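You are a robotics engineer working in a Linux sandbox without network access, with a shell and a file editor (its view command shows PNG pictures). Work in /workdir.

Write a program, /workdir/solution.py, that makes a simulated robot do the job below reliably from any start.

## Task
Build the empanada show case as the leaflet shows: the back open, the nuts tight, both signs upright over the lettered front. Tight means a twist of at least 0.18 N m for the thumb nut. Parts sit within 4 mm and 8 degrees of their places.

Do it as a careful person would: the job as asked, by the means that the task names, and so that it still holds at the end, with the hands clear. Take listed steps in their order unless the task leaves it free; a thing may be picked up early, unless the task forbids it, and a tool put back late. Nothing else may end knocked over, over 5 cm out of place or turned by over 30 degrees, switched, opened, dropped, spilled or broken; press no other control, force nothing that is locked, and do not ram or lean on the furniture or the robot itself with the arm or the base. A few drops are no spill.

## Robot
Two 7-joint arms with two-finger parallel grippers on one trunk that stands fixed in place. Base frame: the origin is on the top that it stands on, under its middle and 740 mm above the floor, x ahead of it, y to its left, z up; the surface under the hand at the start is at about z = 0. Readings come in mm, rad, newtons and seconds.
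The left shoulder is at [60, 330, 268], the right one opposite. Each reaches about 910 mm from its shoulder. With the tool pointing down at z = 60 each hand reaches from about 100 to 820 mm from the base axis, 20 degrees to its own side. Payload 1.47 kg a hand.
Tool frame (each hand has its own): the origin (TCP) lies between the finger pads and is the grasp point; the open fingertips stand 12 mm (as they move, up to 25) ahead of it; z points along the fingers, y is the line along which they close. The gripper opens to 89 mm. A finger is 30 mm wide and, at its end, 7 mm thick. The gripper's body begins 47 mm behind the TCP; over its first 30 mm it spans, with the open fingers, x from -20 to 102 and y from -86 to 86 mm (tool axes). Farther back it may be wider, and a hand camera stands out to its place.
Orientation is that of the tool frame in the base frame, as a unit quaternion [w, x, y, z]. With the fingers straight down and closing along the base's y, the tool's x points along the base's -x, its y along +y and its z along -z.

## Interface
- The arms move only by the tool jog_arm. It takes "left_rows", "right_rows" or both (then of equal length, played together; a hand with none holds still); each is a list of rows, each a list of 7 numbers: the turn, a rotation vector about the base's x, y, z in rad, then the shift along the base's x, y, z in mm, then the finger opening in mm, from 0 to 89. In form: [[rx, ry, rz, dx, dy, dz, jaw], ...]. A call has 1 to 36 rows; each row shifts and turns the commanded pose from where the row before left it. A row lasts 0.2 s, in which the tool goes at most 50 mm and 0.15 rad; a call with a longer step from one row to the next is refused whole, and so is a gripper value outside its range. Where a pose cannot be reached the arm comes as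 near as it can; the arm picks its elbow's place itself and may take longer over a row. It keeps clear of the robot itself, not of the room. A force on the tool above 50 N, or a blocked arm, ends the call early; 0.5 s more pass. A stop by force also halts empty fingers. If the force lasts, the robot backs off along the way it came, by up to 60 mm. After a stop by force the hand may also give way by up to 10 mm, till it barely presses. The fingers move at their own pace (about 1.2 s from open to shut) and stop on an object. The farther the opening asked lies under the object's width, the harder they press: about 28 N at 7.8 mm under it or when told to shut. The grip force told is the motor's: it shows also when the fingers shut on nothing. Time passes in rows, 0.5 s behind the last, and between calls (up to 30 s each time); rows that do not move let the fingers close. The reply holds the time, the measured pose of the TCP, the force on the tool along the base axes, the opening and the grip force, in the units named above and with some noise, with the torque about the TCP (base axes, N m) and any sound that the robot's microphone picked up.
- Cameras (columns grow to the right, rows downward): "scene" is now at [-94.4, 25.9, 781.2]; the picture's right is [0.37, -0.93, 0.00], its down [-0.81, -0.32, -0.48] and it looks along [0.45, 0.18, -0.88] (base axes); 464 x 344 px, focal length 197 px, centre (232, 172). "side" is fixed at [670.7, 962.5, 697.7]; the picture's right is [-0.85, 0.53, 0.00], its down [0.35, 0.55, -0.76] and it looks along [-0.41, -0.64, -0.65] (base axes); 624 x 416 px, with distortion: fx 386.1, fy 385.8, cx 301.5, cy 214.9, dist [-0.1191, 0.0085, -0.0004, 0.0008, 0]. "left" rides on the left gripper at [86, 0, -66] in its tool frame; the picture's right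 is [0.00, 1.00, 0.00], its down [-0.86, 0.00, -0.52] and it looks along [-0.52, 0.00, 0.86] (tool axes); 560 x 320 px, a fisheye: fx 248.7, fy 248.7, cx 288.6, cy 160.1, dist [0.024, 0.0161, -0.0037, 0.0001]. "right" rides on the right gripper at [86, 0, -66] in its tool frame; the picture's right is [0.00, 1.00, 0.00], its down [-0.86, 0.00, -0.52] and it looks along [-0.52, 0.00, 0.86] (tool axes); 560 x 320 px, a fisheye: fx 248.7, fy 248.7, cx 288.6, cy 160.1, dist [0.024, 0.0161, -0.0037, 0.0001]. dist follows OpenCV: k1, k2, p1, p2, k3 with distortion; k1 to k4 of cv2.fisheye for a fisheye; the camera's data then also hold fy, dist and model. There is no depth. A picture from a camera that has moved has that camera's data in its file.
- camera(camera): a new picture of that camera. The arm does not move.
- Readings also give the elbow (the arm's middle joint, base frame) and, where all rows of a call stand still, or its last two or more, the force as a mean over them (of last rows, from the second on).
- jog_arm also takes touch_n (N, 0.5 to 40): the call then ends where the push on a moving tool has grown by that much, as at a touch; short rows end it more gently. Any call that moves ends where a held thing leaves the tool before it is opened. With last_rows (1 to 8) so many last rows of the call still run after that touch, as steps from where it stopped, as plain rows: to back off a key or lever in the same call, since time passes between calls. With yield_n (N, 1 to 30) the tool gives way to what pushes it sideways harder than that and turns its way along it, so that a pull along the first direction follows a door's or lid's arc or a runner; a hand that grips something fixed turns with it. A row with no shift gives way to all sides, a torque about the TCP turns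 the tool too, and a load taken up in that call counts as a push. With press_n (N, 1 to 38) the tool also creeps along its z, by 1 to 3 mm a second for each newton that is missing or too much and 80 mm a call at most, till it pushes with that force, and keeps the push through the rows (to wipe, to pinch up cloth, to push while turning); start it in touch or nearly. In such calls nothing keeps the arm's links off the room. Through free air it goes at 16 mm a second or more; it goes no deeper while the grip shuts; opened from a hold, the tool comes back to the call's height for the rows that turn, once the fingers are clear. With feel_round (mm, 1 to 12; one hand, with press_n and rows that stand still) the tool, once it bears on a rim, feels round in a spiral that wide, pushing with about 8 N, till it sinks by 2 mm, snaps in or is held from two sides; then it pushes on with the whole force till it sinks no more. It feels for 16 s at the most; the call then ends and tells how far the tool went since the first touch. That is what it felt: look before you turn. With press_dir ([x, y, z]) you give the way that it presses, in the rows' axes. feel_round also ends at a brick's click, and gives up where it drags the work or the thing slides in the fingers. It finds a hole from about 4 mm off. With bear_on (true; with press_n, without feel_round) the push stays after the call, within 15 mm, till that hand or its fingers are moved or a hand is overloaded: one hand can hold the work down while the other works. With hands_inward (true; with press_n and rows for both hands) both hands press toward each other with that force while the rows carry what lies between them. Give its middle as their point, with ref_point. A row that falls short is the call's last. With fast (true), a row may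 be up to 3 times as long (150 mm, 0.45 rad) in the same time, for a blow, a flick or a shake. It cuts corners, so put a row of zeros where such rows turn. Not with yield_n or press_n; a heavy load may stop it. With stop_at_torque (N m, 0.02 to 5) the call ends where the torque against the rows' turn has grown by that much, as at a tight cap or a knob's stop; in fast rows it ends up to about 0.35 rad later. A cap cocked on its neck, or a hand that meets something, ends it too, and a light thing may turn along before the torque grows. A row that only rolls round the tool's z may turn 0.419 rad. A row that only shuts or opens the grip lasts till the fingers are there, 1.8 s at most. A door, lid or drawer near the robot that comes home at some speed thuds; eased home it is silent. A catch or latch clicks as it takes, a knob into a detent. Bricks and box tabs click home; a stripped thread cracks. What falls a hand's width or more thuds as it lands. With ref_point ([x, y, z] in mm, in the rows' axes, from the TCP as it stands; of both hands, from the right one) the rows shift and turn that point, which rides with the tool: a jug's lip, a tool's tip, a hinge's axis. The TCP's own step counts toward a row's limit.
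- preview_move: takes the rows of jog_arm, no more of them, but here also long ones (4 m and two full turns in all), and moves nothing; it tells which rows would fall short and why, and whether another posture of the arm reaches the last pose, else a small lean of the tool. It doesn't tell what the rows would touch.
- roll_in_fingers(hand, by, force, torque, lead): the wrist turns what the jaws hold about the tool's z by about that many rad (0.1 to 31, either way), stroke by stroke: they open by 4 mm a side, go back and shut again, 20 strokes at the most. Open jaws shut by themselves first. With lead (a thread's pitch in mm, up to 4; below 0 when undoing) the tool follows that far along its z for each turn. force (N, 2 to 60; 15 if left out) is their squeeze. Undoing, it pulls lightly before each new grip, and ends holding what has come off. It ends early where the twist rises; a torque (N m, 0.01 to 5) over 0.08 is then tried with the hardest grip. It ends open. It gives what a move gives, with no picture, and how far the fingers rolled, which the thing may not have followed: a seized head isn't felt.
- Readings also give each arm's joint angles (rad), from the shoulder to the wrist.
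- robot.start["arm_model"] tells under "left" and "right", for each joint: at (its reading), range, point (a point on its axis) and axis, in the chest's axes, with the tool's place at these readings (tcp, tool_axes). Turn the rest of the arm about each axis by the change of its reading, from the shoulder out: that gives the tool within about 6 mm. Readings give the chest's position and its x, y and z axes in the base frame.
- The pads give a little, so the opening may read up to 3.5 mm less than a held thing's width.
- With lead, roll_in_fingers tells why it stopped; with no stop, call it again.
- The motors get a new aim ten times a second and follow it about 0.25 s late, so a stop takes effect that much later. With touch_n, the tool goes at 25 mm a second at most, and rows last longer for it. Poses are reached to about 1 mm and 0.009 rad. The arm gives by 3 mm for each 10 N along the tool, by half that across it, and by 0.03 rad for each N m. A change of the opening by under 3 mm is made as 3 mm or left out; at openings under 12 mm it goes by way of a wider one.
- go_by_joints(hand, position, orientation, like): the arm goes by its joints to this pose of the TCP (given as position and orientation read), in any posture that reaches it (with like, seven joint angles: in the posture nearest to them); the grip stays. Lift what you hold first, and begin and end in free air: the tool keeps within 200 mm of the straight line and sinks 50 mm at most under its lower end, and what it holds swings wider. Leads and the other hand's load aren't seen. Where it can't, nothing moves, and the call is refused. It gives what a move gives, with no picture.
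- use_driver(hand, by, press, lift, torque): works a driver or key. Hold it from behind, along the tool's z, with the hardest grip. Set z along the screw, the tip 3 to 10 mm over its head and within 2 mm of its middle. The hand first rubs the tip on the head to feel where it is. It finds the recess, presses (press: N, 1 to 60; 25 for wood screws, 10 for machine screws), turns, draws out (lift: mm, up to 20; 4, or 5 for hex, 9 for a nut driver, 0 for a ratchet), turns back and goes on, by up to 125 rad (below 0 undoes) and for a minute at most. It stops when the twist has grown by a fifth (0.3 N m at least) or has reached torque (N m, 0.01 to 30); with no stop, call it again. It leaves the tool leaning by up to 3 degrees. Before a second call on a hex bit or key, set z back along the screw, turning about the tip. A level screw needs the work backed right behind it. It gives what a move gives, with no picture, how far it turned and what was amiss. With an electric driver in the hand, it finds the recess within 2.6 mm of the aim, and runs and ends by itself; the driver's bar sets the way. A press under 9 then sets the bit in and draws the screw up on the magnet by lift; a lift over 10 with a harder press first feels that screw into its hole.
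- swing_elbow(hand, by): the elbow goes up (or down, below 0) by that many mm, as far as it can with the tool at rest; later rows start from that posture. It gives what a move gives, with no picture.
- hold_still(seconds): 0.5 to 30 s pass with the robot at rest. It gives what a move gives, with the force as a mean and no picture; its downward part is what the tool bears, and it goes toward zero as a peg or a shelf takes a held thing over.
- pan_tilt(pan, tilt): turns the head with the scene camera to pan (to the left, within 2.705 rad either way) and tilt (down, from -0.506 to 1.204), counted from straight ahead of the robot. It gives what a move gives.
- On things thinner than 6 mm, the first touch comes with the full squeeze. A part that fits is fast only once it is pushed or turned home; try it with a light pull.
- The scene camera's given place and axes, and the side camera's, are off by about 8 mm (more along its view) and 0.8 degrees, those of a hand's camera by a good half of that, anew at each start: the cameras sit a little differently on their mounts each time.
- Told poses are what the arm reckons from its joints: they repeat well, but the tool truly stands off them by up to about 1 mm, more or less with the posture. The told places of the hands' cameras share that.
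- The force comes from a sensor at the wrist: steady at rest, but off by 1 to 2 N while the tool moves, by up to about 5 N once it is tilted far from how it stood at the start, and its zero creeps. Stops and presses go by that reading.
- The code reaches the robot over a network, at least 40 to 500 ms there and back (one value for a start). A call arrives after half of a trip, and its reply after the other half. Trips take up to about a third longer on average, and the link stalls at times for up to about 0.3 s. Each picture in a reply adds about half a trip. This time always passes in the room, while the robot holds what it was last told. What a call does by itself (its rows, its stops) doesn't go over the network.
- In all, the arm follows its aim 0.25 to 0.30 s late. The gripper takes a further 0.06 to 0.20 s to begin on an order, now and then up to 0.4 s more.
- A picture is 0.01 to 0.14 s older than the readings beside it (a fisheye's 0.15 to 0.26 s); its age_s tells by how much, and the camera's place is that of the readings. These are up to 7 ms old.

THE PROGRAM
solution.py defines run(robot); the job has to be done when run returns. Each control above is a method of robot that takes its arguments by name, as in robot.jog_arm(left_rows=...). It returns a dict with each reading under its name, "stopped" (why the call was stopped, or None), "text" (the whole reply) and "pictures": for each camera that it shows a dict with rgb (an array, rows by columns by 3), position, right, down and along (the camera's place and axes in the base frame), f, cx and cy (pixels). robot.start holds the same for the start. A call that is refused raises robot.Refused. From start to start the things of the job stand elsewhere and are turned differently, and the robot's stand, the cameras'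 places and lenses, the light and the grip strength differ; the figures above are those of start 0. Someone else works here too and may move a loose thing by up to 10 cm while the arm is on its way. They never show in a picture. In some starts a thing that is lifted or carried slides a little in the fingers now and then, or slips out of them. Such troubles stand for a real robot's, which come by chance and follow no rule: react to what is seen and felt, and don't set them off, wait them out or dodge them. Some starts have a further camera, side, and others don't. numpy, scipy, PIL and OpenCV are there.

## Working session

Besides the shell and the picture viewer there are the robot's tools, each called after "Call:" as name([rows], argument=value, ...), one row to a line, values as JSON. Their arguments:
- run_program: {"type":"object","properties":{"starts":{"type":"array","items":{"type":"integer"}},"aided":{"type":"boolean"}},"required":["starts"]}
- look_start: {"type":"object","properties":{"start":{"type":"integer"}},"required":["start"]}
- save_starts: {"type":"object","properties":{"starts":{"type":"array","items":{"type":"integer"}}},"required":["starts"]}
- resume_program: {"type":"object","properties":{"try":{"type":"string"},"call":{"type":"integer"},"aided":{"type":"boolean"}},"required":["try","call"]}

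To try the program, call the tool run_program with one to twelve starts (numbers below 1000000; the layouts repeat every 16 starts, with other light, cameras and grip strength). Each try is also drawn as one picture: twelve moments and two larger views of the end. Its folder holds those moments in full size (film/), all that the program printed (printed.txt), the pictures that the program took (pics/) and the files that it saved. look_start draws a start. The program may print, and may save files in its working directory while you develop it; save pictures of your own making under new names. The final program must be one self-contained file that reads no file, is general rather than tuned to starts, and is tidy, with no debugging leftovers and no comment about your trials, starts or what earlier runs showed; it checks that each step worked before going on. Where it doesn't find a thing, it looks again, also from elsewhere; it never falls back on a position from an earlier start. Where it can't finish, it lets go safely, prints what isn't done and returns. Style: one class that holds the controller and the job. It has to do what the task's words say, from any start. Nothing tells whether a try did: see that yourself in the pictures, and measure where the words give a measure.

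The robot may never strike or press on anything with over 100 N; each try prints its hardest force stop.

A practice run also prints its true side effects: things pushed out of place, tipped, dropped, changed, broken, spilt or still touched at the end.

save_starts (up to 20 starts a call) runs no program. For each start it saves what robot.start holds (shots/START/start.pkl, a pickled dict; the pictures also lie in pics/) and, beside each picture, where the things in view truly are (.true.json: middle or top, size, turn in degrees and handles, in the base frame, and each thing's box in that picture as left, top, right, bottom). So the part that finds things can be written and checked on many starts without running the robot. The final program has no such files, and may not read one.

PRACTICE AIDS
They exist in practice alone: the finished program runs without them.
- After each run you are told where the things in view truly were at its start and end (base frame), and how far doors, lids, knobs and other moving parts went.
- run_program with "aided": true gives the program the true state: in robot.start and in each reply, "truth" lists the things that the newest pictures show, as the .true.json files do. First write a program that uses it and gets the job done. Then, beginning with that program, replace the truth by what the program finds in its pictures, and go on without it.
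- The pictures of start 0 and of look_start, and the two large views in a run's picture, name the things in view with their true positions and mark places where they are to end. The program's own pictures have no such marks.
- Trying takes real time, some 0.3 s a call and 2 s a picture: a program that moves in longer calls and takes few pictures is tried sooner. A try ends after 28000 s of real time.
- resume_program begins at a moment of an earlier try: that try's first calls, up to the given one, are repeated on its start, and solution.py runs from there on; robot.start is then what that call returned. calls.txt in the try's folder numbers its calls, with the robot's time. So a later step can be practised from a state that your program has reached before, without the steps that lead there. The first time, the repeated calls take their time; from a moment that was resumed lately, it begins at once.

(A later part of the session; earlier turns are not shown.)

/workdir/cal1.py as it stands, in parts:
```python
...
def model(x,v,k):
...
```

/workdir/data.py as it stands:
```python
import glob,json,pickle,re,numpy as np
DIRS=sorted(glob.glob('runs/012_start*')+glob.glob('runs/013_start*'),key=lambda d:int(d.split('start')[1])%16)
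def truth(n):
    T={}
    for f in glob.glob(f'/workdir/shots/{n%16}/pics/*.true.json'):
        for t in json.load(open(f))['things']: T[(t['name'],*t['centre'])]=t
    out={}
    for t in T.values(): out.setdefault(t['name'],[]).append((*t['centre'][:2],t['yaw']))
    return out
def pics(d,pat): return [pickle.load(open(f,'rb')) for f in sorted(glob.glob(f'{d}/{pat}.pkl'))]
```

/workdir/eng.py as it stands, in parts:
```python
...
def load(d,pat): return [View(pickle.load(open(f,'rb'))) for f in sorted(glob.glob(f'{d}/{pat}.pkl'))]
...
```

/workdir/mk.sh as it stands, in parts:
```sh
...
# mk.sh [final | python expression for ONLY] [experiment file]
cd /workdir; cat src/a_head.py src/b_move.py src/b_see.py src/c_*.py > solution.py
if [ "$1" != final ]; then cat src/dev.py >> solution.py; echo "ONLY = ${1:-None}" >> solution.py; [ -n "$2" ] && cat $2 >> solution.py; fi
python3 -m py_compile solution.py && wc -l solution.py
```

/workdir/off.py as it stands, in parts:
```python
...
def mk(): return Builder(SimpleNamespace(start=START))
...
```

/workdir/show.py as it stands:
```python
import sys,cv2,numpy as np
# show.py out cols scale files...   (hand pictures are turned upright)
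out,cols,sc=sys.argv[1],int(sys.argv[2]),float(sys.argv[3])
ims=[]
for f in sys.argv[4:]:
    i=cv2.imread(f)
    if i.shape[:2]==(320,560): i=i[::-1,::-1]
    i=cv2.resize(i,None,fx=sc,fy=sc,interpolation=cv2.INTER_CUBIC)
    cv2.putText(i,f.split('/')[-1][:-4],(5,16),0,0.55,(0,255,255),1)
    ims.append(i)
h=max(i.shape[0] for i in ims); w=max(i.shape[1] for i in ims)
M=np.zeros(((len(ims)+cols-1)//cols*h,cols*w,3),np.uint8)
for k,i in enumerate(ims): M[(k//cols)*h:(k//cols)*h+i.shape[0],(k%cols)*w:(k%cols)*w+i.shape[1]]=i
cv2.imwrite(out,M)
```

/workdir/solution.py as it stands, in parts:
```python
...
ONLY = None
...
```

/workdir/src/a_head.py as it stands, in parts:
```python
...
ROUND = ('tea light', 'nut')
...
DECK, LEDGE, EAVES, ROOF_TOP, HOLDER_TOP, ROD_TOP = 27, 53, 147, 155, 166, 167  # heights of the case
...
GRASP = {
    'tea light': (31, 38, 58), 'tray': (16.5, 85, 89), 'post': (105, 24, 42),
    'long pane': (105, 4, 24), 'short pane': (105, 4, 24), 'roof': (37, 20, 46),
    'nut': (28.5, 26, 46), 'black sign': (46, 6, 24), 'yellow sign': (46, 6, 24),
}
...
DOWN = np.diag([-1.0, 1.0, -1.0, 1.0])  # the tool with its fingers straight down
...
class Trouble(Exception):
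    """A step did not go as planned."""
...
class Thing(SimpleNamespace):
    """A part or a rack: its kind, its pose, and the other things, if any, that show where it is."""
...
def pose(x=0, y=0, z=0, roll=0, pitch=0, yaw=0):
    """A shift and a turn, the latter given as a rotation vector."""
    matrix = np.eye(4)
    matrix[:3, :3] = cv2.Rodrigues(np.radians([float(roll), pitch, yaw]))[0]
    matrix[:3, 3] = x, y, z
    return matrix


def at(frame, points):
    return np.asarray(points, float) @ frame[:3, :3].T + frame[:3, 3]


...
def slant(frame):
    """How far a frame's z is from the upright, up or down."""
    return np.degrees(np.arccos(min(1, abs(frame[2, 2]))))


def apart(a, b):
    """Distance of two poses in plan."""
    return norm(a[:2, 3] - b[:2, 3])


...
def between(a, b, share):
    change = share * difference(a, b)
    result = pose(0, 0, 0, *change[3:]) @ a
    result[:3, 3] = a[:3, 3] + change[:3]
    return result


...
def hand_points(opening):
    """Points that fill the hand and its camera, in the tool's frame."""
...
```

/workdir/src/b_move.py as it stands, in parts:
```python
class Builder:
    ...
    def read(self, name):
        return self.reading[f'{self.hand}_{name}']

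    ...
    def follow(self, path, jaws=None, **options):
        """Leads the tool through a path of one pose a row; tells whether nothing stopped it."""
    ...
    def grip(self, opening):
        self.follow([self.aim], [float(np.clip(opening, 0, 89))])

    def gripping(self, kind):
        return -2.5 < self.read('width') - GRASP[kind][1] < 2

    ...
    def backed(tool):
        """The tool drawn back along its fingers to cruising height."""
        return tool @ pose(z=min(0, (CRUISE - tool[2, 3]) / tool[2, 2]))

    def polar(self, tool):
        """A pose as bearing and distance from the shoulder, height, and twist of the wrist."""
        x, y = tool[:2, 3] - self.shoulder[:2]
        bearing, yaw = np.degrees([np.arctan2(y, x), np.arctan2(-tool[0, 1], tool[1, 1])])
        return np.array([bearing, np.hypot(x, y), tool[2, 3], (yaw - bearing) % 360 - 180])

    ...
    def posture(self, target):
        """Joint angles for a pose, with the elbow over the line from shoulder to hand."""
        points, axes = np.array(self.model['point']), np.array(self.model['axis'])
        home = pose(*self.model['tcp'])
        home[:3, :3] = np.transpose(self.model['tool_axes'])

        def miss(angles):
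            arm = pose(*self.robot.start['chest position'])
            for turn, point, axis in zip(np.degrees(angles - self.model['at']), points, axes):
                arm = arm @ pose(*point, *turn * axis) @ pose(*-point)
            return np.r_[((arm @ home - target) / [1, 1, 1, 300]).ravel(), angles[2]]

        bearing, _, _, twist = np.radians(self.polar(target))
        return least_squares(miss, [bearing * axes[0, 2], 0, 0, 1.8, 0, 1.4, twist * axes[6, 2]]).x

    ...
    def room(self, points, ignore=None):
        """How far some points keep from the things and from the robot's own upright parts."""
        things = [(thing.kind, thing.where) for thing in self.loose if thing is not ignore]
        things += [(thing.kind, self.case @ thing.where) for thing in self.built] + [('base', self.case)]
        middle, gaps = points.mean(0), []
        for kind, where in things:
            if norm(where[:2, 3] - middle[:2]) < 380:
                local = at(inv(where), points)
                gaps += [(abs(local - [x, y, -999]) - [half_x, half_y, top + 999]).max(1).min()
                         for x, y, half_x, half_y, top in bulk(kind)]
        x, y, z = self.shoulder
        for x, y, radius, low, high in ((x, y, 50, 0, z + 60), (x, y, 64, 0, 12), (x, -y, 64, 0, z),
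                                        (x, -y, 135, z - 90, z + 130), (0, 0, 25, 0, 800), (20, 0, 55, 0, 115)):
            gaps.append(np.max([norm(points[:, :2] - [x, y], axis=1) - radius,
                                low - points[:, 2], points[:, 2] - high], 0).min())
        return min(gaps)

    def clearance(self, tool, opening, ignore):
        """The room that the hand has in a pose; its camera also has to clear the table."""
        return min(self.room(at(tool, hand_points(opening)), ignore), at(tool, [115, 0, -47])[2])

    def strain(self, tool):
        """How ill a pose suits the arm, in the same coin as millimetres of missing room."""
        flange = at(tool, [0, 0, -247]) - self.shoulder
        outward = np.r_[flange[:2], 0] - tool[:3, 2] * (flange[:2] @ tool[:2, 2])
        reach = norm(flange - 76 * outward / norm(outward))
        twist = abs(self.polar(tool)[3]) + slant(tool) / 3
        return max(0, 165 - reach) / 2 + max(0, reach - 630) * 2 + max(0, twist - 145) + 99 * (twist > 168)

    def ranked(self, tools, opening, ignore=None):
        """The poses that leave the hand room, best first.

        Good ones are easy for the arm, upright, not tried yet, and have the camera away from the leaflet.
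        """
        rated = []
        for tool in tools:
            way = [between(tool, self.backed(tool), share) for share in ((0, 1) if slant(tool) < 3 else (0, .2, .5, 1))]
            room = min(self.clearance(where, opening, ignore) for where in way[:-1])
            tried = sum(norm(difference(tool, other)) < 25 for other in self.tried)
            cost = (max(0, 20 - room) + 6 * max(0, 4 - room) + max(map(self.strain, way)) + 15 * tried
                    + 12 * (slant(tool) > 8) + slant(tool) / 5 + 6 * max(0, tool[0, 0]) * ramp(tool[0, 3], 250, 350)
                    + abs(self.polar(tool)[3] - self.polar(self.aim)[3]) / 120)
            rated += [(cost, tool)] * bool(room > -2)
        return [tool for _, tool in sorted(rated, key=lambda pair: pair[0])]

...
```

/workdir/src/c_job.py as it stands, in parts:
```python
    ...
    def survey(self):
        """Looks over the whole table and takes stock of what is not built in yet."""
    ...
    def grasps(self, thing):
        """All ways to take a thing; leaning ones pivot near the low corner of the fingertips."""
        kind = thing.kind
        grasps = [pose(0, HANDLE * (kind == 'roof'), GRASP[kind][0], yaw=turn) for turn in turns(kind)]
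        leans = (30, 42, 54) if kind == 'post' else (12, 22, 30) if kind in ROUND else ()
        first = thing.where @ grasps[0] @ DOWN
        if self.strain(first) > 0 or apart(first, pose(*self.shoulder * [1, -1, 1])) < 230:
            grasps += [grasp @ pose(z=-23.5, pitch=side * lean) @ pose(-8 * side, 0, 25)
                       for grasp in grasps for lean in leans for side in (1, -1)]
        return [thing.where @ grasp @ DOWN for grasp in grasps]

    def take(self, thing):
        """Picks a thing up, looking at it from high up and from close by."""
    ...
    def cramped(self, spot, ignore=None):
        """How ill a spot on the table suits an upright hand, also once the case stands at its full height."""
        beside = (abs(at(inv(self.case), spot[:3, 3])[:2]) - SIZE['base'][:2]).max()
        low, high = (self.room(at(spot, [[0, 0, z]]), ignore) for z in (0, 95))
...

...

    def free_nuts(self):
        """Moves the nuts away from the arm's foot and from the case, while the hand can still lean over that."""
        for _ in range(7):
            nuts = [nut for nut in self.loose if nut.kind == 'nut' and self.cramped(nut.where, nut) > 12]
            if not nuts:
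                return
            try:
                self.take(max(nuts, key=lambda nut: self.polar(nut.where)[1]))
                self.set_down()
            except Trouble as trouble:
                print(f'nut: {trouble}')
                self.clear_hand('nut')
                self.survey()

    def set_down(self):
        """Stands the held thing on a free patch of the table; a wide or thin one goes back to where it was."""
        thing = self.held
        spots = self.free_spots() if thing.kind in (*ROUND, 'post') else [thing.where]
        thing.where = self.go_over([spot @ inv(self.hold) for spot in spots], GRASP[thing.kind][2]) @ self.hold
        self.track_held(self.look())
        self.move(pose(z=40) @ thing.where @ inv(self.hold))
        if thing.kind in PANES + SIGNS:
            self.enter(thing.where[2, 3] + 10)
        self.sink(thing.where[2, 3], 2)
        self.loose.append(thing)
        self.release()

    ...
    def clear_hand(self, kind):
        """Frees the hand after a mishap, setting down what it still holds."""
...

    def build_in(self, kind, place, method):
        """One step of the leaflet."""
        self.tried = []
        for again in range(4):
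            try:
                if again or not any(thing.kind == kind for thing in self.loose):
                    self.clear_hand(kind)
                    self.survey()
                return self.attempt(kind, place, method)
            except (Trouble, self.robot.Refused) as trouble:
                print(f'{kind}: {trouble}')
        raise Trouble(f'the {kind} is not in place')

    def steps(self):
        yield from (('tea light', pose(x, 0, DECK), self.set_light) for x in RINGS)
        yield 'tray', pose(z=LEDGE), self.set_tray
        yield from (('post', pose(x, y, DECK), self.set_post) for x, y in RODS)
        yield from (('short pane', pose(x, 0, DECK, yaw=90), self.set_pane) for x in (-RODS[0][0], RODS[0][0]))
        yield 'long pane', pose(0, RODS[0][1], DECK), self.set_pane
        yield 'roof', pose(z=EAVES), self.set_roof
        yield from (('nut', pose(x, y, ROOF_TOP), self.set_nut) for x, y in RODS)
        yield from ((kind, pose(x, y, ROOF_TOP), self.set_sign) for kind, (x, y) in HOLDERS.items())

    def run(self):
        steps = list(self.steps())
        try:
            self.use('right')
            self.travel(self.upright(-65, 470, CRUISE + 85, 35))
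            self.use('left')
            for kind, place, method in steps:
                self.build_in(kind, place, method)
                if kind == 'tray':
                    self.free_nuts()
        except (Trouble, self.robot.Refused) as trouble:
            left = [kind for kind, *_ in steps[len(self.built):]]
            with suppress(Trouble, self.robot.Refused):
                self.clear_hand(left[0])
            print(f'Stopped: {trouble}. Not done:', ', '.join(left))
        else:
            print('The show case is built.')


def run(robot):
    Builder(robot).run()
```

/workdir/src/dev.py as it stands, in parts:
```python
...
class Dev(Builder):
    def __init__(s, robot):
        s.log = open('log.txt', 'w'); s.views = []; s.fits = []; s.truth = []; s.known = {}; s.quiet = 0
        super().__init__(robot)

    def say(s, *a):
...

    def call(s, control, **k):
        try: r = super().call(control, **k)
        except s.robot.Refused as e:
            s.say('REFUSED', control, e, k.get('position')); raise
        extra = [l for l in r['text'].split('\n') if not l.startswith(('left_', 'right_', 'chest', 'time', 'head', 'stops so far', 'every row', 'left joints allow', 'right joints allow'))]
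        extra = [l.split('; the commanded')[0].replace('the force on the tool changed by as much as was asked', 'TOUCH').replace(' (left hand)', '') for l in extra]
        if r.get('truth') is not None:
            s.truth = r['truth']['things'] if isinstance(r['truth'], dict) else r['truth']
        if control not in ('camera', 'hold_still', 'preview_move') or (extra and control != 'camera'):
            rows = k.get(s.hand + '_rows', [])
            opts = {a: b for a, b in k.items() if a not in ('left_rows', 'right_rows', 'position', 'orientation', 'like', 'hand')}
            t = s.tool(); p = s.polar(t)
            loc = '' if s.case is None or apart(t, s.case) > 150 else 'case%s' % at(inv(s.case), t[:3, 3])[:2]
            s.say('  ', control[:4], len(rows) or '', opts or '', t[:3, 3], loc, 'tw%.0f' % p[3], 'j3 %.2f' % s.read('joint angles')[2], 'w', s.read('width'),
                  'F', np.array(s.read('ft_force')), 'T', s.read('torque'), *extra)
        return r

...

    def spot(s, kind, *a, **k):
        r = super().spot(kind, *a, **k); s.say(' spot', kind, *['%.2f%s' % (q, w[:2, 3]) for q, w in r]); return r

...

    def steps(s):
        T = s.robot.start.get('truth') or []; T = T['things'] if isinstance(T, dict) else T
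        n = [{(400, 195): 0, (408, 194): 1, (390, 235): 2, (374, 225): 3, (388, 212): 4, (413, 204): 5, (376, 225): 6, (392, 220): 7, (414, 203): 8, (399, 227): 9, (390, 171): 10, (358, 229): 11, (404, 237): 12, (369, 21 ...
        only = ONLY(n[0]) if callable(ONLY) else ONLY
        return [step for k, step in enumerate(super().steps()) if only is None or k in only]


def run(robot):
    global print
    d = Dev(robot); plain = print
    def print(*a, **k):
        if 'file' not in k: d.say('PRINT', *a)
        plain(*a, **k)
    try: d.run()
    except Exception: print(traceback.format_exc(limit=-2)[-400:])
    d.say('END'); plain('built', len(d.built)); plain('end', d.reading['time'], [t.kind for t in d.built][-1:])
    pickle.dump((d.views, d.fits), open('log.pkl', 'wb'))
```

```bash
cd /workdir; ./lg runs/028_start51/log.txt | awk '/PRINT nut: the arm/{n++} n<1' | tail -75 | cut -c1-260 | grep -v "fit#" | sed -e 's/F \[[^]]*\] T \[[^]]*\]//' -e 's/(1 is at the shoulder)//' -e 's/; another posture of the arm reaches the last pose/ AP/' -e 's/left hand would fall short//' | tail -45
```

```text
 319.2 1 [373.9 225.1 69.8] case[0. -0.7] tw117 w 88.7 
 320.7 3 [374.5 225.8 99.8] case[-0.6 -0. ] tw117 w 88.7 
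 322.8 6 [374.3 226.4 314.8] case[-1.2 -0.2] tw117 w 88.7 
 335.5 go_b [218.6 90.4 314.6] tw-4 w 88.7 
 335.5 chose [161.4 189.4 31.2] slant 22 twist -6 room 8 strain 0
 340.4 8 [165.8 181.2 54.5] tw-5 w 45.6 
 343.4 1 [165.2 180.9 54.5] tw-5 w 45.6 
 345.4 5 t5 [160.6 189.7 31.7] tw-5 w 45.6 
 347.1 1 [160.6 189.7 31.7] tw-5 w 25.6 
 349.4 4 [164.3 182.3 52.4] tw-5 w 25.3 
 351.9 8 [218.3 90.6 315.5] tw-3 w 25.3 
 356.3 9 [330.6 -2.6 315.4] tw-54 w 25.3 
 356.3 chose [329.7 -3. 31.4] slant 22 twist -54 room 19 strain 0
 358.1 truth in hand [-88.6 258.2 342.9] tilt 0
 361.0 7 [330.8 -2.8 71.4] tw-54 w 25.3 
 365.2 16 t2 [330.8 -2.5 31.9] tw-54 w 25.3  stop 16: TOUCH
 366.9 1 [330.8 -2.5 31.8] tw-54 w 46.4 
 368.4 3 [327.4 -13.6 60.6] tw-53 w 46.4 
 370.8 7 [300.5 -111.9 315.2] tw-44 w 46.4 
 380.1 go_b [293.5 166.8 314.6] case[45.8 -88.9] tw-25 w 46.4 
 380.1 chose [211.3 308.8 30.7] slant 30 twist -52 room 4 strain 0
 385.1 8 [216.7 297.5 51.5] tw-48 w 46.4 
 388.1 1 [216.6 298.8 51.9] tw-49 w 46.4 
 390.1 5 t5 [210.8 309.1 30.8] tw-52 w 46.4 
 392.5 1 [210.8 309. 30.8] tw-52 w 25.3 
 394.2 4 [216. 299.3 49.5] tw-49 w 25.3 
 396.8 8 [292.9 166.1 315.8] case[46.4 -89.6] tw-25 w 25.3 
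 403.4 20 [332.1 -85.6 315.6] tw132 w 25.3 
 403.4 chose [331.4 -85.2 30.7] slant 30 twist 132 room 14 strain 0
 405.2 truth in hand [400. -282.2 96.7] tilt 0
 408.2 7 [332.1 -85.6 70.7] tw132 w 25.3 
 412.4 16 t2 [331.7 -85.8 31.1] tw132 w 25.3  stop 16: TOUCH
 414.3 1 [331.7 -85.8 31.1] tw132 w 46.4 
 415.9 3 [335.7 -70.8 57. ] tw131 w 46.4 
 418.5 8 [373.8 73.7 314.4] tw114 w 46.4 
 427.1 go_b [304.3 407.2 315.1] tw13 w 46.4 
 427.1 prev 24 [304.3 407.2 315.1] tw13 w 46.4  : row 8 (row 8: the arm would meet the robot's body; short by 37.0 mm and 0.0 rad AP)
 429.6 go_b [304.7 237.3 315.1] case[-22.2 -67.2] tw-9 w 46.4 
 429.6 prev 24 [304.7 237.3 315.1] case[-22.2 -67.2] tw-9 w 46.4  : row 8 (row 8: the arm would meet the robot's body; short by 27.0 mm and 0.0 rad AP)
 429.6 prev 34 [304.7 237.3 315.1] case[-22.2 -67.2] tw-9 w 46.4  : row 17,18 (row 17: the arm would meet the robot's body; short by 12.0 mm and 0.0 rad; another posture of the arm reaches the last 
 432.2 go_b [270.2 291.9 315.1] case[-81.4 -93.2] tw-5 w 46.4 
 432.2 chose [159.8 321.8 31.2] slant 22 twist -10 room 5 strain 21
 437.1 8 [169.2 319.6 54.5] tw-9 w 46.4 
 440.2 1 [168.9 319.4 54.4] tw-9 w 46.4 
 441.5 5 t5 [166.6 319.3 50.5] tw-9 w 46.4  left hand out of reach,approached as far as the arm can: row 2 (row 2: the arm would meet the robot's body; short by 5.0 mm and 0.0 rad)
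```

```bash
cd /workdir && f() { ./lg $1/log.txt | grep -v "fit#" | sed -e 's/F \[[^]]*\] T \[[^]]*\]//' -e 's/(1 is at the shoulder)//' -e 's/; another posture of the arm reaches the last pose/ AP/' -e 's/left hand would fall short//' | cut -c1-220; }; f runs/028_start55 | awk '/PRINT post: the arm/{n++} n<1' | tail -22; f runs/028_start48 | awk '/PRINT nut: the arm/{n++} n<1' | tail -12;  cat runs/028*/log.txt | grep chose | awk '{print $(NF-2)}' | sort -n | uniq -c | head
```

```text
 521.8 4 [210.4 -121.6 159.5] tw-17 w 41.5 
 524.5 1 [210.3 -121.6 159.6] tw-17 w 41.5 
 527.7 12 t5 [209.4 -121.6 104.1] tw-17 w 41.5 
 529.4 1 [209.5 -121.6 104.1] tw-17 w 23.9 
 531.2 5 [210.1 -121.2 130.6] tw-17 w 23.9 
 533.1 5 [209.8 -121.1 315.3] tw-17 w 23.9 
 539.4 27 [435.7 331.6 313.9] case[-102.6 62.5] tw99 w 23.9 
 539.4 chose [435.2 331.4 132. ] slant 0 twist 100 room 12 strain 0
 540.9 truth in hand [0.1 -0.4 -0.3] tilt 1
 542.4 1 [436.2 331.5 284.4] case[-102.9 62.3] tw99 w 23.9 
 544.8 8 t3 [436.1 330.9 260.9] case[-102.3 62.1] tw100 w 23.9 
 550.4 24 t7 [436.1 331.4 145.7] case[-102.8 62.2] tw99 w 23.9 
 553.2 10 t6 [436.4 331. 131.1] case[-102.4 62.4] tw99 w 23.9  stop 10: TOUCH
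 554.6 1 [436.4 331. 131.1] case[-102.4 62.4] tw99 w 41.5 
 556.0 3 [436.4 331.1 161.5] case[-102.5 62.4] tw99 w 41.5 
 557.6 4 [436.7 330.9 315.2] case[-102.2 62.7] tw99 w 41.5 
 558.8 ===== post [-102. -62.]
 561.8 go_b [128.4 -7.4 315.3] tw165 w 41.5 
 561.8 chose [117.9 -188.8 113.4] slant 42 twist 170 room 21 strain 138
 566.0 6 [119.9 -150.5 153.8] tw171 w 41.5 
 568.7 1 [120.6 -151.3 153.5] tw171 w 41.5 
 570.1 12 t5 [120.7 -157.4 147.6] tw171 w 41.5  left hand out of reach,approached as far as the arm can: row 3 (row 3: joint 1 at its end ; short by 5.0 mm and 0.0 rad)
 262.5 chose [300. 470.9 28.5] slant 0 twist -120 room 21 strain 0
 263.7 truth in hand [224.1 198.2 286.1] tilt 0
 266.7 7 [300.1 470.8 68.8] tw-120 w 25.2 
 270.6 16 t2 [300.9 470.5 28.5] tw-120 w 25.2  stop 16: TOUCH
 272.0 1 [300.9 470.5 28.5] tw-120 w 45.6 
 273.4 3 [300. 470.8 58.8] tw-120 w 45.6 
 275.4 7 [300.4 470.8 314.7] tw-120 w 45.6 
 284.6 go_b [202.7 183.7 315.1] tw-44 w 45.6 
 284.6 chose [202.7 184.1 28.5] slant 0 twist -44 room 22 strain 18
 287.9 7 [203.6 183.9 53.9] tw-44 w 45.6 
 290.2 1 [203.5 184.9 53. ] tw-44 w 45.6 
 291.8 5 t5 [203.7 184.3 41.1] tw-44 w 45.6  left hand out of reach,approached as far as the arm can: row 4 (row 4: the arm would meet the robot's body; short by 5.0 mm and 0.0 rad)
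      1 2
      2 3
      3 4
      5 5
      3 7
      1 8
      2 9
     15 10
      1 11
     24 12
```

```bash
cd /workdir && cat > t.py <<'E'
from off import *
s=mk(); s.case=pose(374,225,0,yaw=-81); s.built=[Thing('tray',pose(z=LEDGE))]
s.loose=[Thing('nut',pose(136.9,270.1)),Thing('nut',pose(158.4,322.4)),Thing('pane rack',pose(176,535,yaw=-99)),Thing('sign rack',pose(152,104,yaw=-67)),Thing('roof',pose(425,509,yaw=-105))]
for n in s.loose[:2]:
    t0=time.time(); R=s.ranked(s.grasps(n),46,n); print(len(R),time.time()-t0)
    b=s.polar(n.where)[0]
    for t in R[:14]:
        way=[between(t,s.backed(t),k) for k in (0,.2,.5)]
        off=(np.degrees(np.arctan2(-t[1,2],-t[0,2]))-b+180)%360-180
        print('slant %.0f off %.0f tw %.0f strain %.0f'%(slant(t),off,s.polar(t)[3],s.strain(t)),[round(s.clearance(w,46,n)) for w in way],s.posture(t))
# post of 55
s.loose=[Thing('post',pose(118,-200,8,yaw=-93)),Thing('post rack',pose(123,-110,yaw=-93)),Thing('sign rack',pose(220,72,yaw=-87))]; n=s.loose[0]
for t in s.grasps(n):
    way=[between(t,s.backed(t),k) for k in (0,.2,.5)]
    if min(s.clearance(w,42,n) for w in way)>-25: print('slant %.0f dir %.0f tw %.0f strain %.0f'%(slant(t),np.degrees(np.arctan2(-t[1,2],-t[0,2])),s.polar(t)[3],s.strain(t)),[round(s.clearance(w,42,n)) for w in way],s.posture(t))
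print(s.model['axis'],s.model['at'],s.model['point'])
E
python3 t.py
```

```text
26 5.19187593460083
slant 30 off 8 tw 7 strain 2 [6, 35, 24] [ 0.59 -0.36 -0.    3.07  0.04  0.96  0.03]
slant 30 off -22 tw -21 strain 4 [7, 51, 52] [ 0.86 -0.38 -0.    3.08 -0.11  0.96 -0.1 ]
slant 30 off -7 tw -7 strain 2 [5, 37, 17] [ 0.73 -0.36 -0.    3.07 -0.04  0.96 -0.03]
slant 30 off 23 tw 22 strain 4 [5, 18, 28] [ 0.46 -0.38  0.    3.08  0.12  0.96  0.1 ]
slant 30 off -37 tw -35 strain 8 [6, 46, 82] [ 0.99 -0.41  0.    3.11 -0.19  0.96 -0.16]
slant 22 off 8 tw 8 strain 21 [6, 42, 44] [ 0.6  -0.62  0.    3.2   0.04  0.94  0.05]
slant 22 off -22 tw -22 strain 23 [6, 43, 70] [ 0.83 -0.64 -0.    3.21 -0.1   0.95 -0.15]
slant 30 off 38 tw 36 strain 8 [2, 14, 27] [ 0.32 -0.41 -0.    3.11  0.2   0.96  0.17]
slant 30 off -52 tw -50 strain 14 [3, 37, 57] [ 1.13 -0.46 -0.    3.14 -0.26  0.96 -0.23]
slant 22 off 23 tw 22 strain 23 [5, 34, 47] [ 0.49 -0.64  0.    3.21  0.1   0.95  0.15]
slant 22 off -7 tw -7 strain 21 [3, 47, 35] [ 0.72 -0.62 -0.    3.2  -0.03  0.94 -0.05]
slant 22 off 38 tw 37 strain 27 [3, 20, 23] [ 0.38 -0.69 -0.    3.23  0.17  0.96  0.25]
slant 22 off -37 tw -36 strain 26 [3, 35, 68] [ 0.94 -0.68  0.    3.23 -0.17  0.96 -0.25]
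slant 12 off 8 tw 8 strain 45 [4, 16, 34] [ 0.62 -1.18  0.    3.38  0.02  1.15  0.09]
25 5.51598048210144
slant 30 off 34 tw 33 strain 7 [6, 10, 15] [-0.23 -0.4   0.    3.1   0.18  0.95  0.15]
slant 30 off 49 tw 47 strain 12 [3, 24, 26] [-0.36 -0.44  0.    3.13  0.25  0.96  0.22]
slant 22 off -11 tw -10 strain 21 [5, 4, 18] [ 0.16 -0.61 -0.    3.2  -0.05  0.94 -0.07]
slant 22 off 19 tw 19 strain 22 [4, 17, 23] [-0.07 -0.62 -0.    3.2   0.09  0.94  0.13]
slant 30 off -41 tw -39 strain 9 [2, 23, 18] [ 0.44 -0.41 -0.    3.11 -0.21  0.95 -0.18]
slant 30 off -56 tw -53 strain 15 [3, 36, 33] [ 0.57 -0.47 -0.    3.15 -0.28  0.96 -0.25]
slant 22 off -26 tw -25 strain 23 [4, 13, 26] [ 0.27 -0.64 -0.    3.21 -0.12  0.95 -0.17]
slant 30 off -26 tw -24 strain 4 [2, 1, 15] [ 0.3  -0.38  0.    3.08 -0.13  0.95 -0.11]
slant 22 off 34 tw 34 strain 25 [3, 12, 31] [-0.18 -0.67  0.    3.22  0.16  0.95  0.23]
slant 30 off 19 tw 18 strain 3 [1, 0, 17] [-0.1  -0.37  0.    3.07  0.1   0.95  0.09]
slant 22 off -41 tw -40 strain 27 [3, 23, 30] [ 0.38 -0.69 -0.    3.24 -0.18  0.96 -0.27]
slant 12 off -11 tw -11 strain 45 [5, 6, 28] [ 0.13 -1.16 -0.    3.38 -0.03  1.13 -0.12]
slant 22 off 49 tw 49 strain 30 [2, 29, 26] [-0.29 -0.73  0.    3.26  0.22  0.97  0.34]
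slant 22 off 49 tw -131 strain 30 [2, 8, 17] [-0.29 -0.74  0.    3.26  0.22  0.97 -2.8 ]
slant 30 dir 87 tw 171 strain 135 [-4, 16, 38] [ 1.53  0.17 -0.    2.4   0.71  0.07  2.35]
slant 42 dir 87 tw 171 strain 139 [21, 26, 45] [ 1.27  0.24 -0.    2.53 -0.63 -0.4   3.46]
slant 54 dir 87 tw 170 strain 142 [30, 33, 38] [ 1.3   0.37 -0.    2.63 -0.37 -0.81  3.21]
slant 42 dir -3 tw -100 strain 0 [-21, -11, 17] [ 1.18  0.58 -0.    1.66  0.67  1.33 -2.33]
slant 54 dir -3 tw -101 strain 0 [-13, 11, 72] [ 1.11  0.71 -0.    1.55  0.78  1.51 -2.4 ]
slant 54 dir 87 tw -10 strain 0 [-12, 37, 38] [ 1.3   0.37 -0.    2.63 -0.37 -0.81  0.06]
slant 42 dir -3 tw 80 strain 0 [-21, -7, 28] [ 1.18  0.58 -0.    1.66  0.67  1.33  0.82]
slant 54 dir -3 tw 79 strain 0 [-7, 11, 72] [ 1.11  0.71 -0.    1.55  0.78  1.51  0.74]
[[0.0, 0.0, -1.0], [-0.6348, 0.7727, 0.0], [0.3082, 0.2532, -0.917], [-0.5932, 0.8048, 0.0228], [-0.8009, -0.5927, 0.0849], [-0.5949, 0.8038, -0.0005], [0.0001, 0.0007, 1.0]] [-0.68766, -0.41033, 0.05725, 2.06542, 0.02339, 1.48632, 2.5042] [[60.0, 330.0, 0.0], [60.0, 330.0, 0.0], [-30.3, 255.8, 268.7], [8.7, 284.0, 289.6], [289.4, 489.5, 337.7], [289.4, 489.5, 337.7], [350.5, 534.7, 240.7]]
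```

```bash
cd /workdir && cat > t.py <<'E'
from off import *
import re
s=mk()
for d in sorted(glob.glob('runs/028*'))+sorted(glob.glob('runs/018*')):
    V=pickle.load(open(d+'/log.pkl','rb'))[0]
    for l in open(d+'/log.txt'):
        m=re.search(r"jog_ \d+ \{'touch_n': 5\} \[([^\]]*)\] .*tw(-?\d+) j3 (\S+) w 4[56]",l)
        if m:
            p=np.array(m[1].split(),float); r=np.hypot(*(p[:2]-[60,330]))
            if r<125 and p[2]<60:
                t=float(l.split()[0]); v=min(V,key=lambda v:abs(v['time']-t))['tool'].copy(); v[:3,3]=p
                P=at(v,hand_points(46)); R=np.hypot(P[:,0]-60,P[:,1]-330); k=R.argmin(); b=s.polar(v)[0]
                print(d[5:],p,'r %.0f bear %.0f slant %.0f off %.0f tw %s j3 %s strain %.0f'%(r,b,slant(v),(np.degrees(np.arctan2(-v[1,2],-v[0,2]))-b+180)%360-180,m[2],m[3],s.strain(v)),'min r %.0f at z %.0f'%(R[k],P[k,2]),'FAIL' if 'out of reach' in l else '')
E
python3 t.py
```

```text
028_start43 [ 60.9 243.4  31.6] r 87 bear -89 slant 22 off -1 tw -1 j3 -1.26 strain 27 min r 63 at z 124 
028_start48 [102.7 241.2  31.2] r 99 bear -64 slant 30 off -10 tw -10 j3 0.03 strain 5 min r 73 at z 19 
028_start50 [ 93.7 242.4  31.4] r 94 bear -69 slant 30 off -21 tw -21 j3 -0.02 strain 9 min r 63 at z 19 
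028_start51 [166.6 319.3  50.5] r 107 bear -6 slant 22 off -10 tw -9 j3 -0.01 strain 15 min r 82 at z 143 FAIL
028_start51 [166.8 319.6  51.2] r 107 bear -6 slant 22 off -10 tw -9 j3 -0.01 strain 15 min r 82 at z 144 FAIL
028_start51 [166.9 319.8  50.9] r 107 bear -5 slant 22 off -10 tw -10 j3 -0.01 strain 15 min r 82 at z 144 FAIL
028_start51 [166.8 320.2  52.2] r 107 bear -5 slant 22 off -10 tw -10 j3 -0.01 strain 15 min r 82 at z 145 FAIL
028_start51 [166.5 320.   52.6] r 107 bear -5 slant 22 off -9 tw -9 j3 -0.01 strain 15 min r 81 at z 145 FAIL
028_start55 [175.7 357.7  31.4] r 119 bear 14 slant 22 off -43 tw -44 j3 -0.53 strain 19 min r 80 at z 119 
018_start48 [102.6 242.   30.7] r 98 bear -64 slant 30 off -11 tw -11 j3 0.04 strain 5 min r 72 at z 18 
018_start49 [163.3 287.4  30.9] r 112 bear -22 slant 30 off -37 tw -37 j3 -0.08 strain 4 min r 74 at z 18 
018_start50 [ 93.4 243.2  30.8] r 93 bear -69 slant 30 off -21 tw -21 j3 -0.01 strain 9 min r 62 at z 18 
018_start55 [178.3 359.6  30.9] r 122 bear 14 slant 30 off 16 tw 16 j3 -0.01 strain 0 min r 93 at z 18 
018_start56 [144.6 243.2  31.9] r 121 bear -46 slant 22 off 16 tw 16 j3 0.07 strain 11 min r 94 at z 125 
018_start57 [126.5 245.   30.9] r 108 bear -52 slant 30 off -38 tw -38 j3 -0.10 strain 6 min r 70 at z 19 
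018_start60 [146.1 253.2  31. ] r 115 bear -42 slant 30 off -3 tw -3 j3 0.02 strain 0 min r 92 at z 19 
018_start62 [138.7 261.3  30.5] r 104 bear -41 slant 30 off -4 tw -4 j3 0.04 strain 2 min r 81 at z 18 
```

```bash
cd /workdir && python3 - <<'E'
p='src/b_move.py'; s=open(p).read()
s=s.replace('''        """Joint angles for a pose, with the elbow over the line from shoulder to hand."""''','''        """Joint angles for a pose, with the elbow over the line from shoulder to hand if the wrist allows it."""''')
s=s.replace('''/ [1, 1, 1, 300]).ravel(), angles[2]]''','''/ [1, 1, 1, 300]).ravel(), angles[2] / 30, max(0, abs(angles[6]) - 2.9)]''')
s=s.replace('''((x, y, 50, 0, z + 60), (x, y, 64, 0, 12), (x, -y, 64, 0, z),
''','''((x, y, 50, 0, z + 60), (x + 12, y, 61, 0, 30), (x, -y, 64, 0, z),
''')
s=s.replace('''        twist = abs(self.polar(tool)[3]) + slant(tool) / 3
        return max(0, 165 - reach) / 2 + max(0, reach - 630) * 2 + max(0, twist - 145) + 99 * (twist > 168)''','''        twist = abs(self.polar(tool)[3])
        return max(0, 165 - reach) + max(0, reach - 630) * 2 + max(0, twist - 140) + 40 * (twist > 165)''')
s=s.replace('''        rated = []
        for tool in tools:
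            way =''','''        rated = []
        for tool in sorted(tools, key=self.strain)[:160]:
            way =''')
open(p,'w').write(s)

p='src/c_job.py'; s=open(p).read()
old=s[s.index("        leans = (30, 42, 54) if kind"):s.index("        return [thing.where @ grasp @ DOWN for grasp in grasps]")]
new='''        leans = [(30, 8), (42, 8), (54, 8)] if kind == 'post' else []
        leans += [(12, 8), (22, 8), (30, 8), (26, 3), (32, 4)] * (kind in ROUND)
        first = thing.where @ grasps[0] @ DOWN
        if self.cramped(first, thing) > 0:
            grasps += [grasp @ pose(z=(8 - shift) * np.sin(np.radians(lean)) - 23.5, pitch=side * lean) @ pose(-shift * side, 0, 25)
                       for grasp in grasps for lean, shift in leans for side in (1, -1)]
'''
s=s.replace(old,new)
s=s.replace("first = thing.where @ grasps[0] @ DOWN\n        if self.cramped(first, thing) > 0:","if self.cramped(thing.where, thing) > 0 or apart(thing.where, pose(*self.shoulder * [1, -1, 1])) < 230:")
old=s[s.index("    def free_nuts(self):"):s.index("    def set_down(self):")]
new='''    def free_nuts(self):
        """Moves the nuts away from the arm's foot and from the case, while the hand can still lean over that."""
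        def cost(nut):
            return 100 * sum(apart(nut.where, tool) < 20 for tool in self.tried) - self.polar(nut.where)[1]

        for _ in range(4):
            nuts = [nut for nut in self.loose if nut.kind == 'nut' and self.cramped(nut.where, nut) > 15]
            if nuts:
                self.take(min(nuts, key=cost))
                self.set_down()

'''
s=s.replace(old,new)
old=s[s.index("    def build_in(self, kind, place, method):"):s.index("    def steps(self):")]
new='''    def persist(self, kind, action, *arguments):
        """Tries an action on a kind of thing till it works, taking stock anew after each mishap."""
        self.tried, unsure = [], not any(thing.kind == kind for thing in self.loose)
        for again in range(6):
            try:
                if again:
                    self.clear_hand(kind)
                if unsure:
                    self.survey()
                return action(*arguments)
            except (Trouble, self.robot.Refused) as trouble:
                print(f'{kind}: {trouble}')
                unsure = not isinstance(trouble, OutOfReach)
        raise Trouble(f'the {kind} is not in place')

    def build_in(self, kind, place, method):
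        """One step of the leaflet."""
        self.persist(kind, self.attempt, kind, place, method)

'''
s=s.replace(old,new)
s=s.replace('''                    self.free_nuts()
''','''                    self.persist('nut', self.free_nuts)
''')
open(p,'w').write(s)

p='src/dev.py'; s=open(p).read()
s=s.replace('''        try: r = super().call(control, **k)
''','''        t0 = time.time()
        try: r = super().call(control, **k); s.wall[control] = s.wall.get(control, 0) + time.time() - t0
''')
s=s.replace("s.quiet = 0","s.quiet = 0; s.wall = {}; s.t0 = time.time(); s.drop = None")
s=s.replace("    d.say('END');","    d.say('END', 'wall %.0f' % (time.time() - d.t0), {k: int(v) for k, v in d.wall.items()});")
s=s.replace('''    def spot(s, kind''','''    def follow(s, path, jaws=None, **o):
        """Practice drop: opens the fingers after s.drop rows of a carry."""
        if s.held and s.drop is not None and not o:
            if s.drop < len(path):
                k, s.drop = s.drop, None; w = GRASP[s.held.kind][1]
                path = (list(path) + [path[-1]] * 4)[:k + 4]; s.say('DROP', s.held.kind, path[k][:3, 3])
                held, s.held = s.held, None
                super().follow(path, [s.jaw] * k + [min(89, w + 5)] * 4); s.grip(max(0, w - 9)); s.held = held
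                if not s.gripping(held.kind): raise Trouble(f'the {held.kind} left the fingers')
                return True
            s.drop -= len(path)
        return super().follow(path, jaws, **o)

    def layout(s):
        T = s.robot.start.get('truth') or []; T = T['things'] if isinstance(T, dict) else T
        n = [{(400, 195): 0, (408, 194): 1, (390, 235): 2, (374, 225): 3, (388, 212): 4, (413, 204): 5, (376, 225): 6, (392, 220): 7, (414, 203): 8, (399, 227): 9, (390, 171): 10, (358, 229): 11, (404, 237): 12, (369, 212): 13, (396, 210): 14, (399, 220): 15}.get(tuple(map(int, t['centre'][:2]))) for t in T if t['name'] == 'show case base']
        return n[0]

    def spot(s, kind''')
old=s[s.index("    def steps(s):"):s.index("def run(robot):\n    global")]
s=s.replace(old,'''    def steps(s):
        only = ONLY(s.layout()) if callable(ONLY) else ONLY
        return [step for k, step in enumerate(super().steps()) if only is None or k in only]


''')
open(p,'w').write(s)
E
cat > t.py <<'E'
from off import *
s=mk(); s.case=pose(374,225,0,yaw=-81); s.built=[Thing('tray',pose(z=LEDGE))]
s.loose=[Thing('nut',pose(136.9,270.1)),Thing('nut',pose(158.4,322.4)),Thing('pane rack',pose(176,535,yaw=-99)),Thing('sign rack',pose(152,104,yaw=-67)),Thing('roof',pose(425,509,yaw=-105))]
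for n in s.loose[:2]:
    t0=time.time(); R=s.ranked(s.grasps(n),46,n); print(len(R),time.time()-t0)
    b=s.polar(n.where)[0]
    for t in R[:6]:
        way=[between(t,s.backed(t),k) for k in (0,.2,.5)]
        off=(np.degrees(np.arctan2(-t[1,2],-t[0,2]))-b+180)%360-180
        print('slant %.0f off %.0f tw %.0f strain %.0f'%(slant(t),off,s.polar(t)[3],s.strain(t)),[round(s.clearance(w,46,n)) for w in way],s.posture(t),at(t,hand_points(46))[:,2].min())
    s.loose=s.loose[1:]
s.loose=[Thing('post',pose(118,-200,8,yaw=-93)),Thing('post rack',pose(123,-110,yaw=-93)),Thing('sign rack',pose(220,72,yaw=-87))]; n=s.loose[0]
for t in s.ranked(s.grasps(n),42,n):
    way=[between(t,s.backed(t),k) for k in (0,.2,.5)]
    print('slant %.0f dir %.0f tw %.0f strain %.0f'%(slant(t),np.degrees(np.arctan2(-t[1,2],-t[0,2])),s.polar(t)[3],s.strain(t)),[round(s.clearance(w,42,n)) for w in way],s.posture(t),s.posture(s.backed(t)))
E
python3 t.py
```

```text
20 5.647431135177612
slant 32 off -22 tw -20 strain 0 [8, 46, 49] [ 0.87 -0.31 -0.    3.04 -0.11  0.96 -0.09] 2.9558232300929106
slant 32 off -7 tw -6 strain 0 [7, 29, 10] [ 0.73 -0.29 -0.    3.03 -0.04  0.97 -0.03] 2.9558232300929106
slant 32 off 8 tw 7 strain 0 [6, 29, 16] [ 0.59 -0.29  0.    3.03  0.04  0.97  0.03] 2.9558232300929106
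slant 30 off 8 tw 7 strain 4 [6, 35, 24] [ 0.59 -0.36 -0.    3.07  0.04  0.96  0.03] 3.2005589747039878
slant 30 off -7 tw -7 strain 4 [5, 37, 17] [ 0.73 -0.36 -0.    3.07 -0.04  0.96 -0.03] 3.2005589747039878
slant 30 off -22 tw -21 strain 8 [4, 42, 52] [ 0.86 -0.38 -0.    3.08 -0.11  0.96 -0.1 ] 3.2005589747039878
11 5.602200031280518
slant 26 off 19 tw 18 strain 20 [5, 6, 25] [-0.09 -0.46 -0.    3.12  0.1   0.93  0.1 ] 3.696306645209372
slant 32 off 19 tw 18 strain 0 [0, 0, 12] [-0.1  -0.3   0.    3.03  0.1   0.96  0.08] 2.955823230092914
slant 30 off 19 tw 18 strain 6 [1, 0, 17] [-0.1  -0.37  0.    3.07  0.1   0.95  0.09] 3.200558974703995
slant 26 off -26 tw -24 strain 23 [1, 3, 16] [ 0.29 -0.47 -0.    3.13 -0.13  0.93 -0.13] 3.6963066452093685
slant 22 off -11 tw -10 strain 42 [4, 4, 18] [ 0.16 -0.61 -0.    3.2  -0.05  0.94 -0.07] 4.198405778692489
slant 30 off -26 tw -24 strain 8 [-1, 1, 15] [ 0.3  -0.38  0.    3.08 -0.13  0.95 -0.11] 3.2005589747039878
slant 42 dir 87 tw 171 strain 71 [21, 26, 45] [ 0.71  0.28  0.69  2.58 -0.06 -0.37  2.9 ] [ 1.27 -1.02 -0.    2.84  0.39  0.65  2.57]
slant 54 dir 87 tw 170 strain 70 [30, 33, 38] [ 0.81  0.42  0.55  2.64 -0.16 -0.76  2.9 ] [ 0.54 -1.7   0.    3.05  0.83  1.33  2.04]
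```

```bash
cd /workdir && ls runs/028_start55/film | head -20; python3 show.py v/a.png 2 1 runs/028_start55/film/$(ls runs/028_start55/film | sed -n 9p) runs/028_start55/film/$(ls runs/028_start55/film | sed -n 11p); grep -B12 -m1 "PRINT post: the arm" runs/028_start55/log.txt | cut -c1-120
```

```text
00_0s.png
01_26s.png
02_66s.png
03_118s.png
04_148s.png
05_186s.png
06_265s.png
07_328s.png
08_411s.png
09_510s.png
10_705s.png
11_790s.png
 556.0    jog_ 3  [436.4 331.1 161.5] case[-102.5   62.4] tw99 j3 -0.39 w 41.5 F [ 0.5  0.4 -0.4] T [-0.03, 0.1, 0.01]
 557.6    jog_ 4  [436.7 330.9 315.2] case[-102.2   62.7] tw99 j3 -0.31 w 41.5 F [ 0.1  0.2 -0.5] T [-0.02, 0.03, 0.02]
 558.8  fit#100 base v52 q0.75 [391.4 219.3] d [ 0.5 -0.2  0.6]  vs truth [-0.6 -0.7] -0.1 z0 tilt 0
 558.8  fit#101 post v52 q0.84 [435.1 330.3] d [ 0.2  0.1 -0.1]  vs truth [-0.9  0.3] -0.2 z27 tilt 0
 558.8 ===== post [-102.  -62.]
 561.8    go_b   [128.4  -7.4 315.3]  tw165 j3 0.02 w 41.5 F [ 0.5  0.9 -0.8] T [-0.14, 0.08, -0.04]
 561.8  chose [ 117.9 -188.8  113.4] slant 42 twist 170 room 21 strain 138
 563.3  fit#102 post v53 q0.78 [ 118.1 -198.6] d [ 1.  -0.7  1.7]  vs truth [0.1 1.4] 1.4 z8 tilt 0
 566.0    jog_ 6  [ 119.9 -150.5  153.8]  tw171 j3 -1.39 w 41.5 F [ 0.4  0.7 -0.6] T [-0.1, 0.08, -0.03]
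 567.3  fit#103 post v54 q0.64 [ 118.5 -199.6] d [-1.  -0.5 -0.3]  vs truth [0.5 0.4] 1.1 z8 tilt 0
 568.7    jog_ 1  [ 120.6 -151.3  153.5]  tw171 j3 -1.40 w 41.5 F [ 0.4  0.5 -0.6] T [-0.09, 0.07, -0.02]
 570.1    jog_ 12 {'touch_n': 5} [ 120.7 -157.4  147.6]  tw171 j3 -1.61 w 41.5 F [ 0.3  0.6 -0.6] T [-0.09, 0.05, -0.02]
 570.1 PRINT post: the arm could not reach
```

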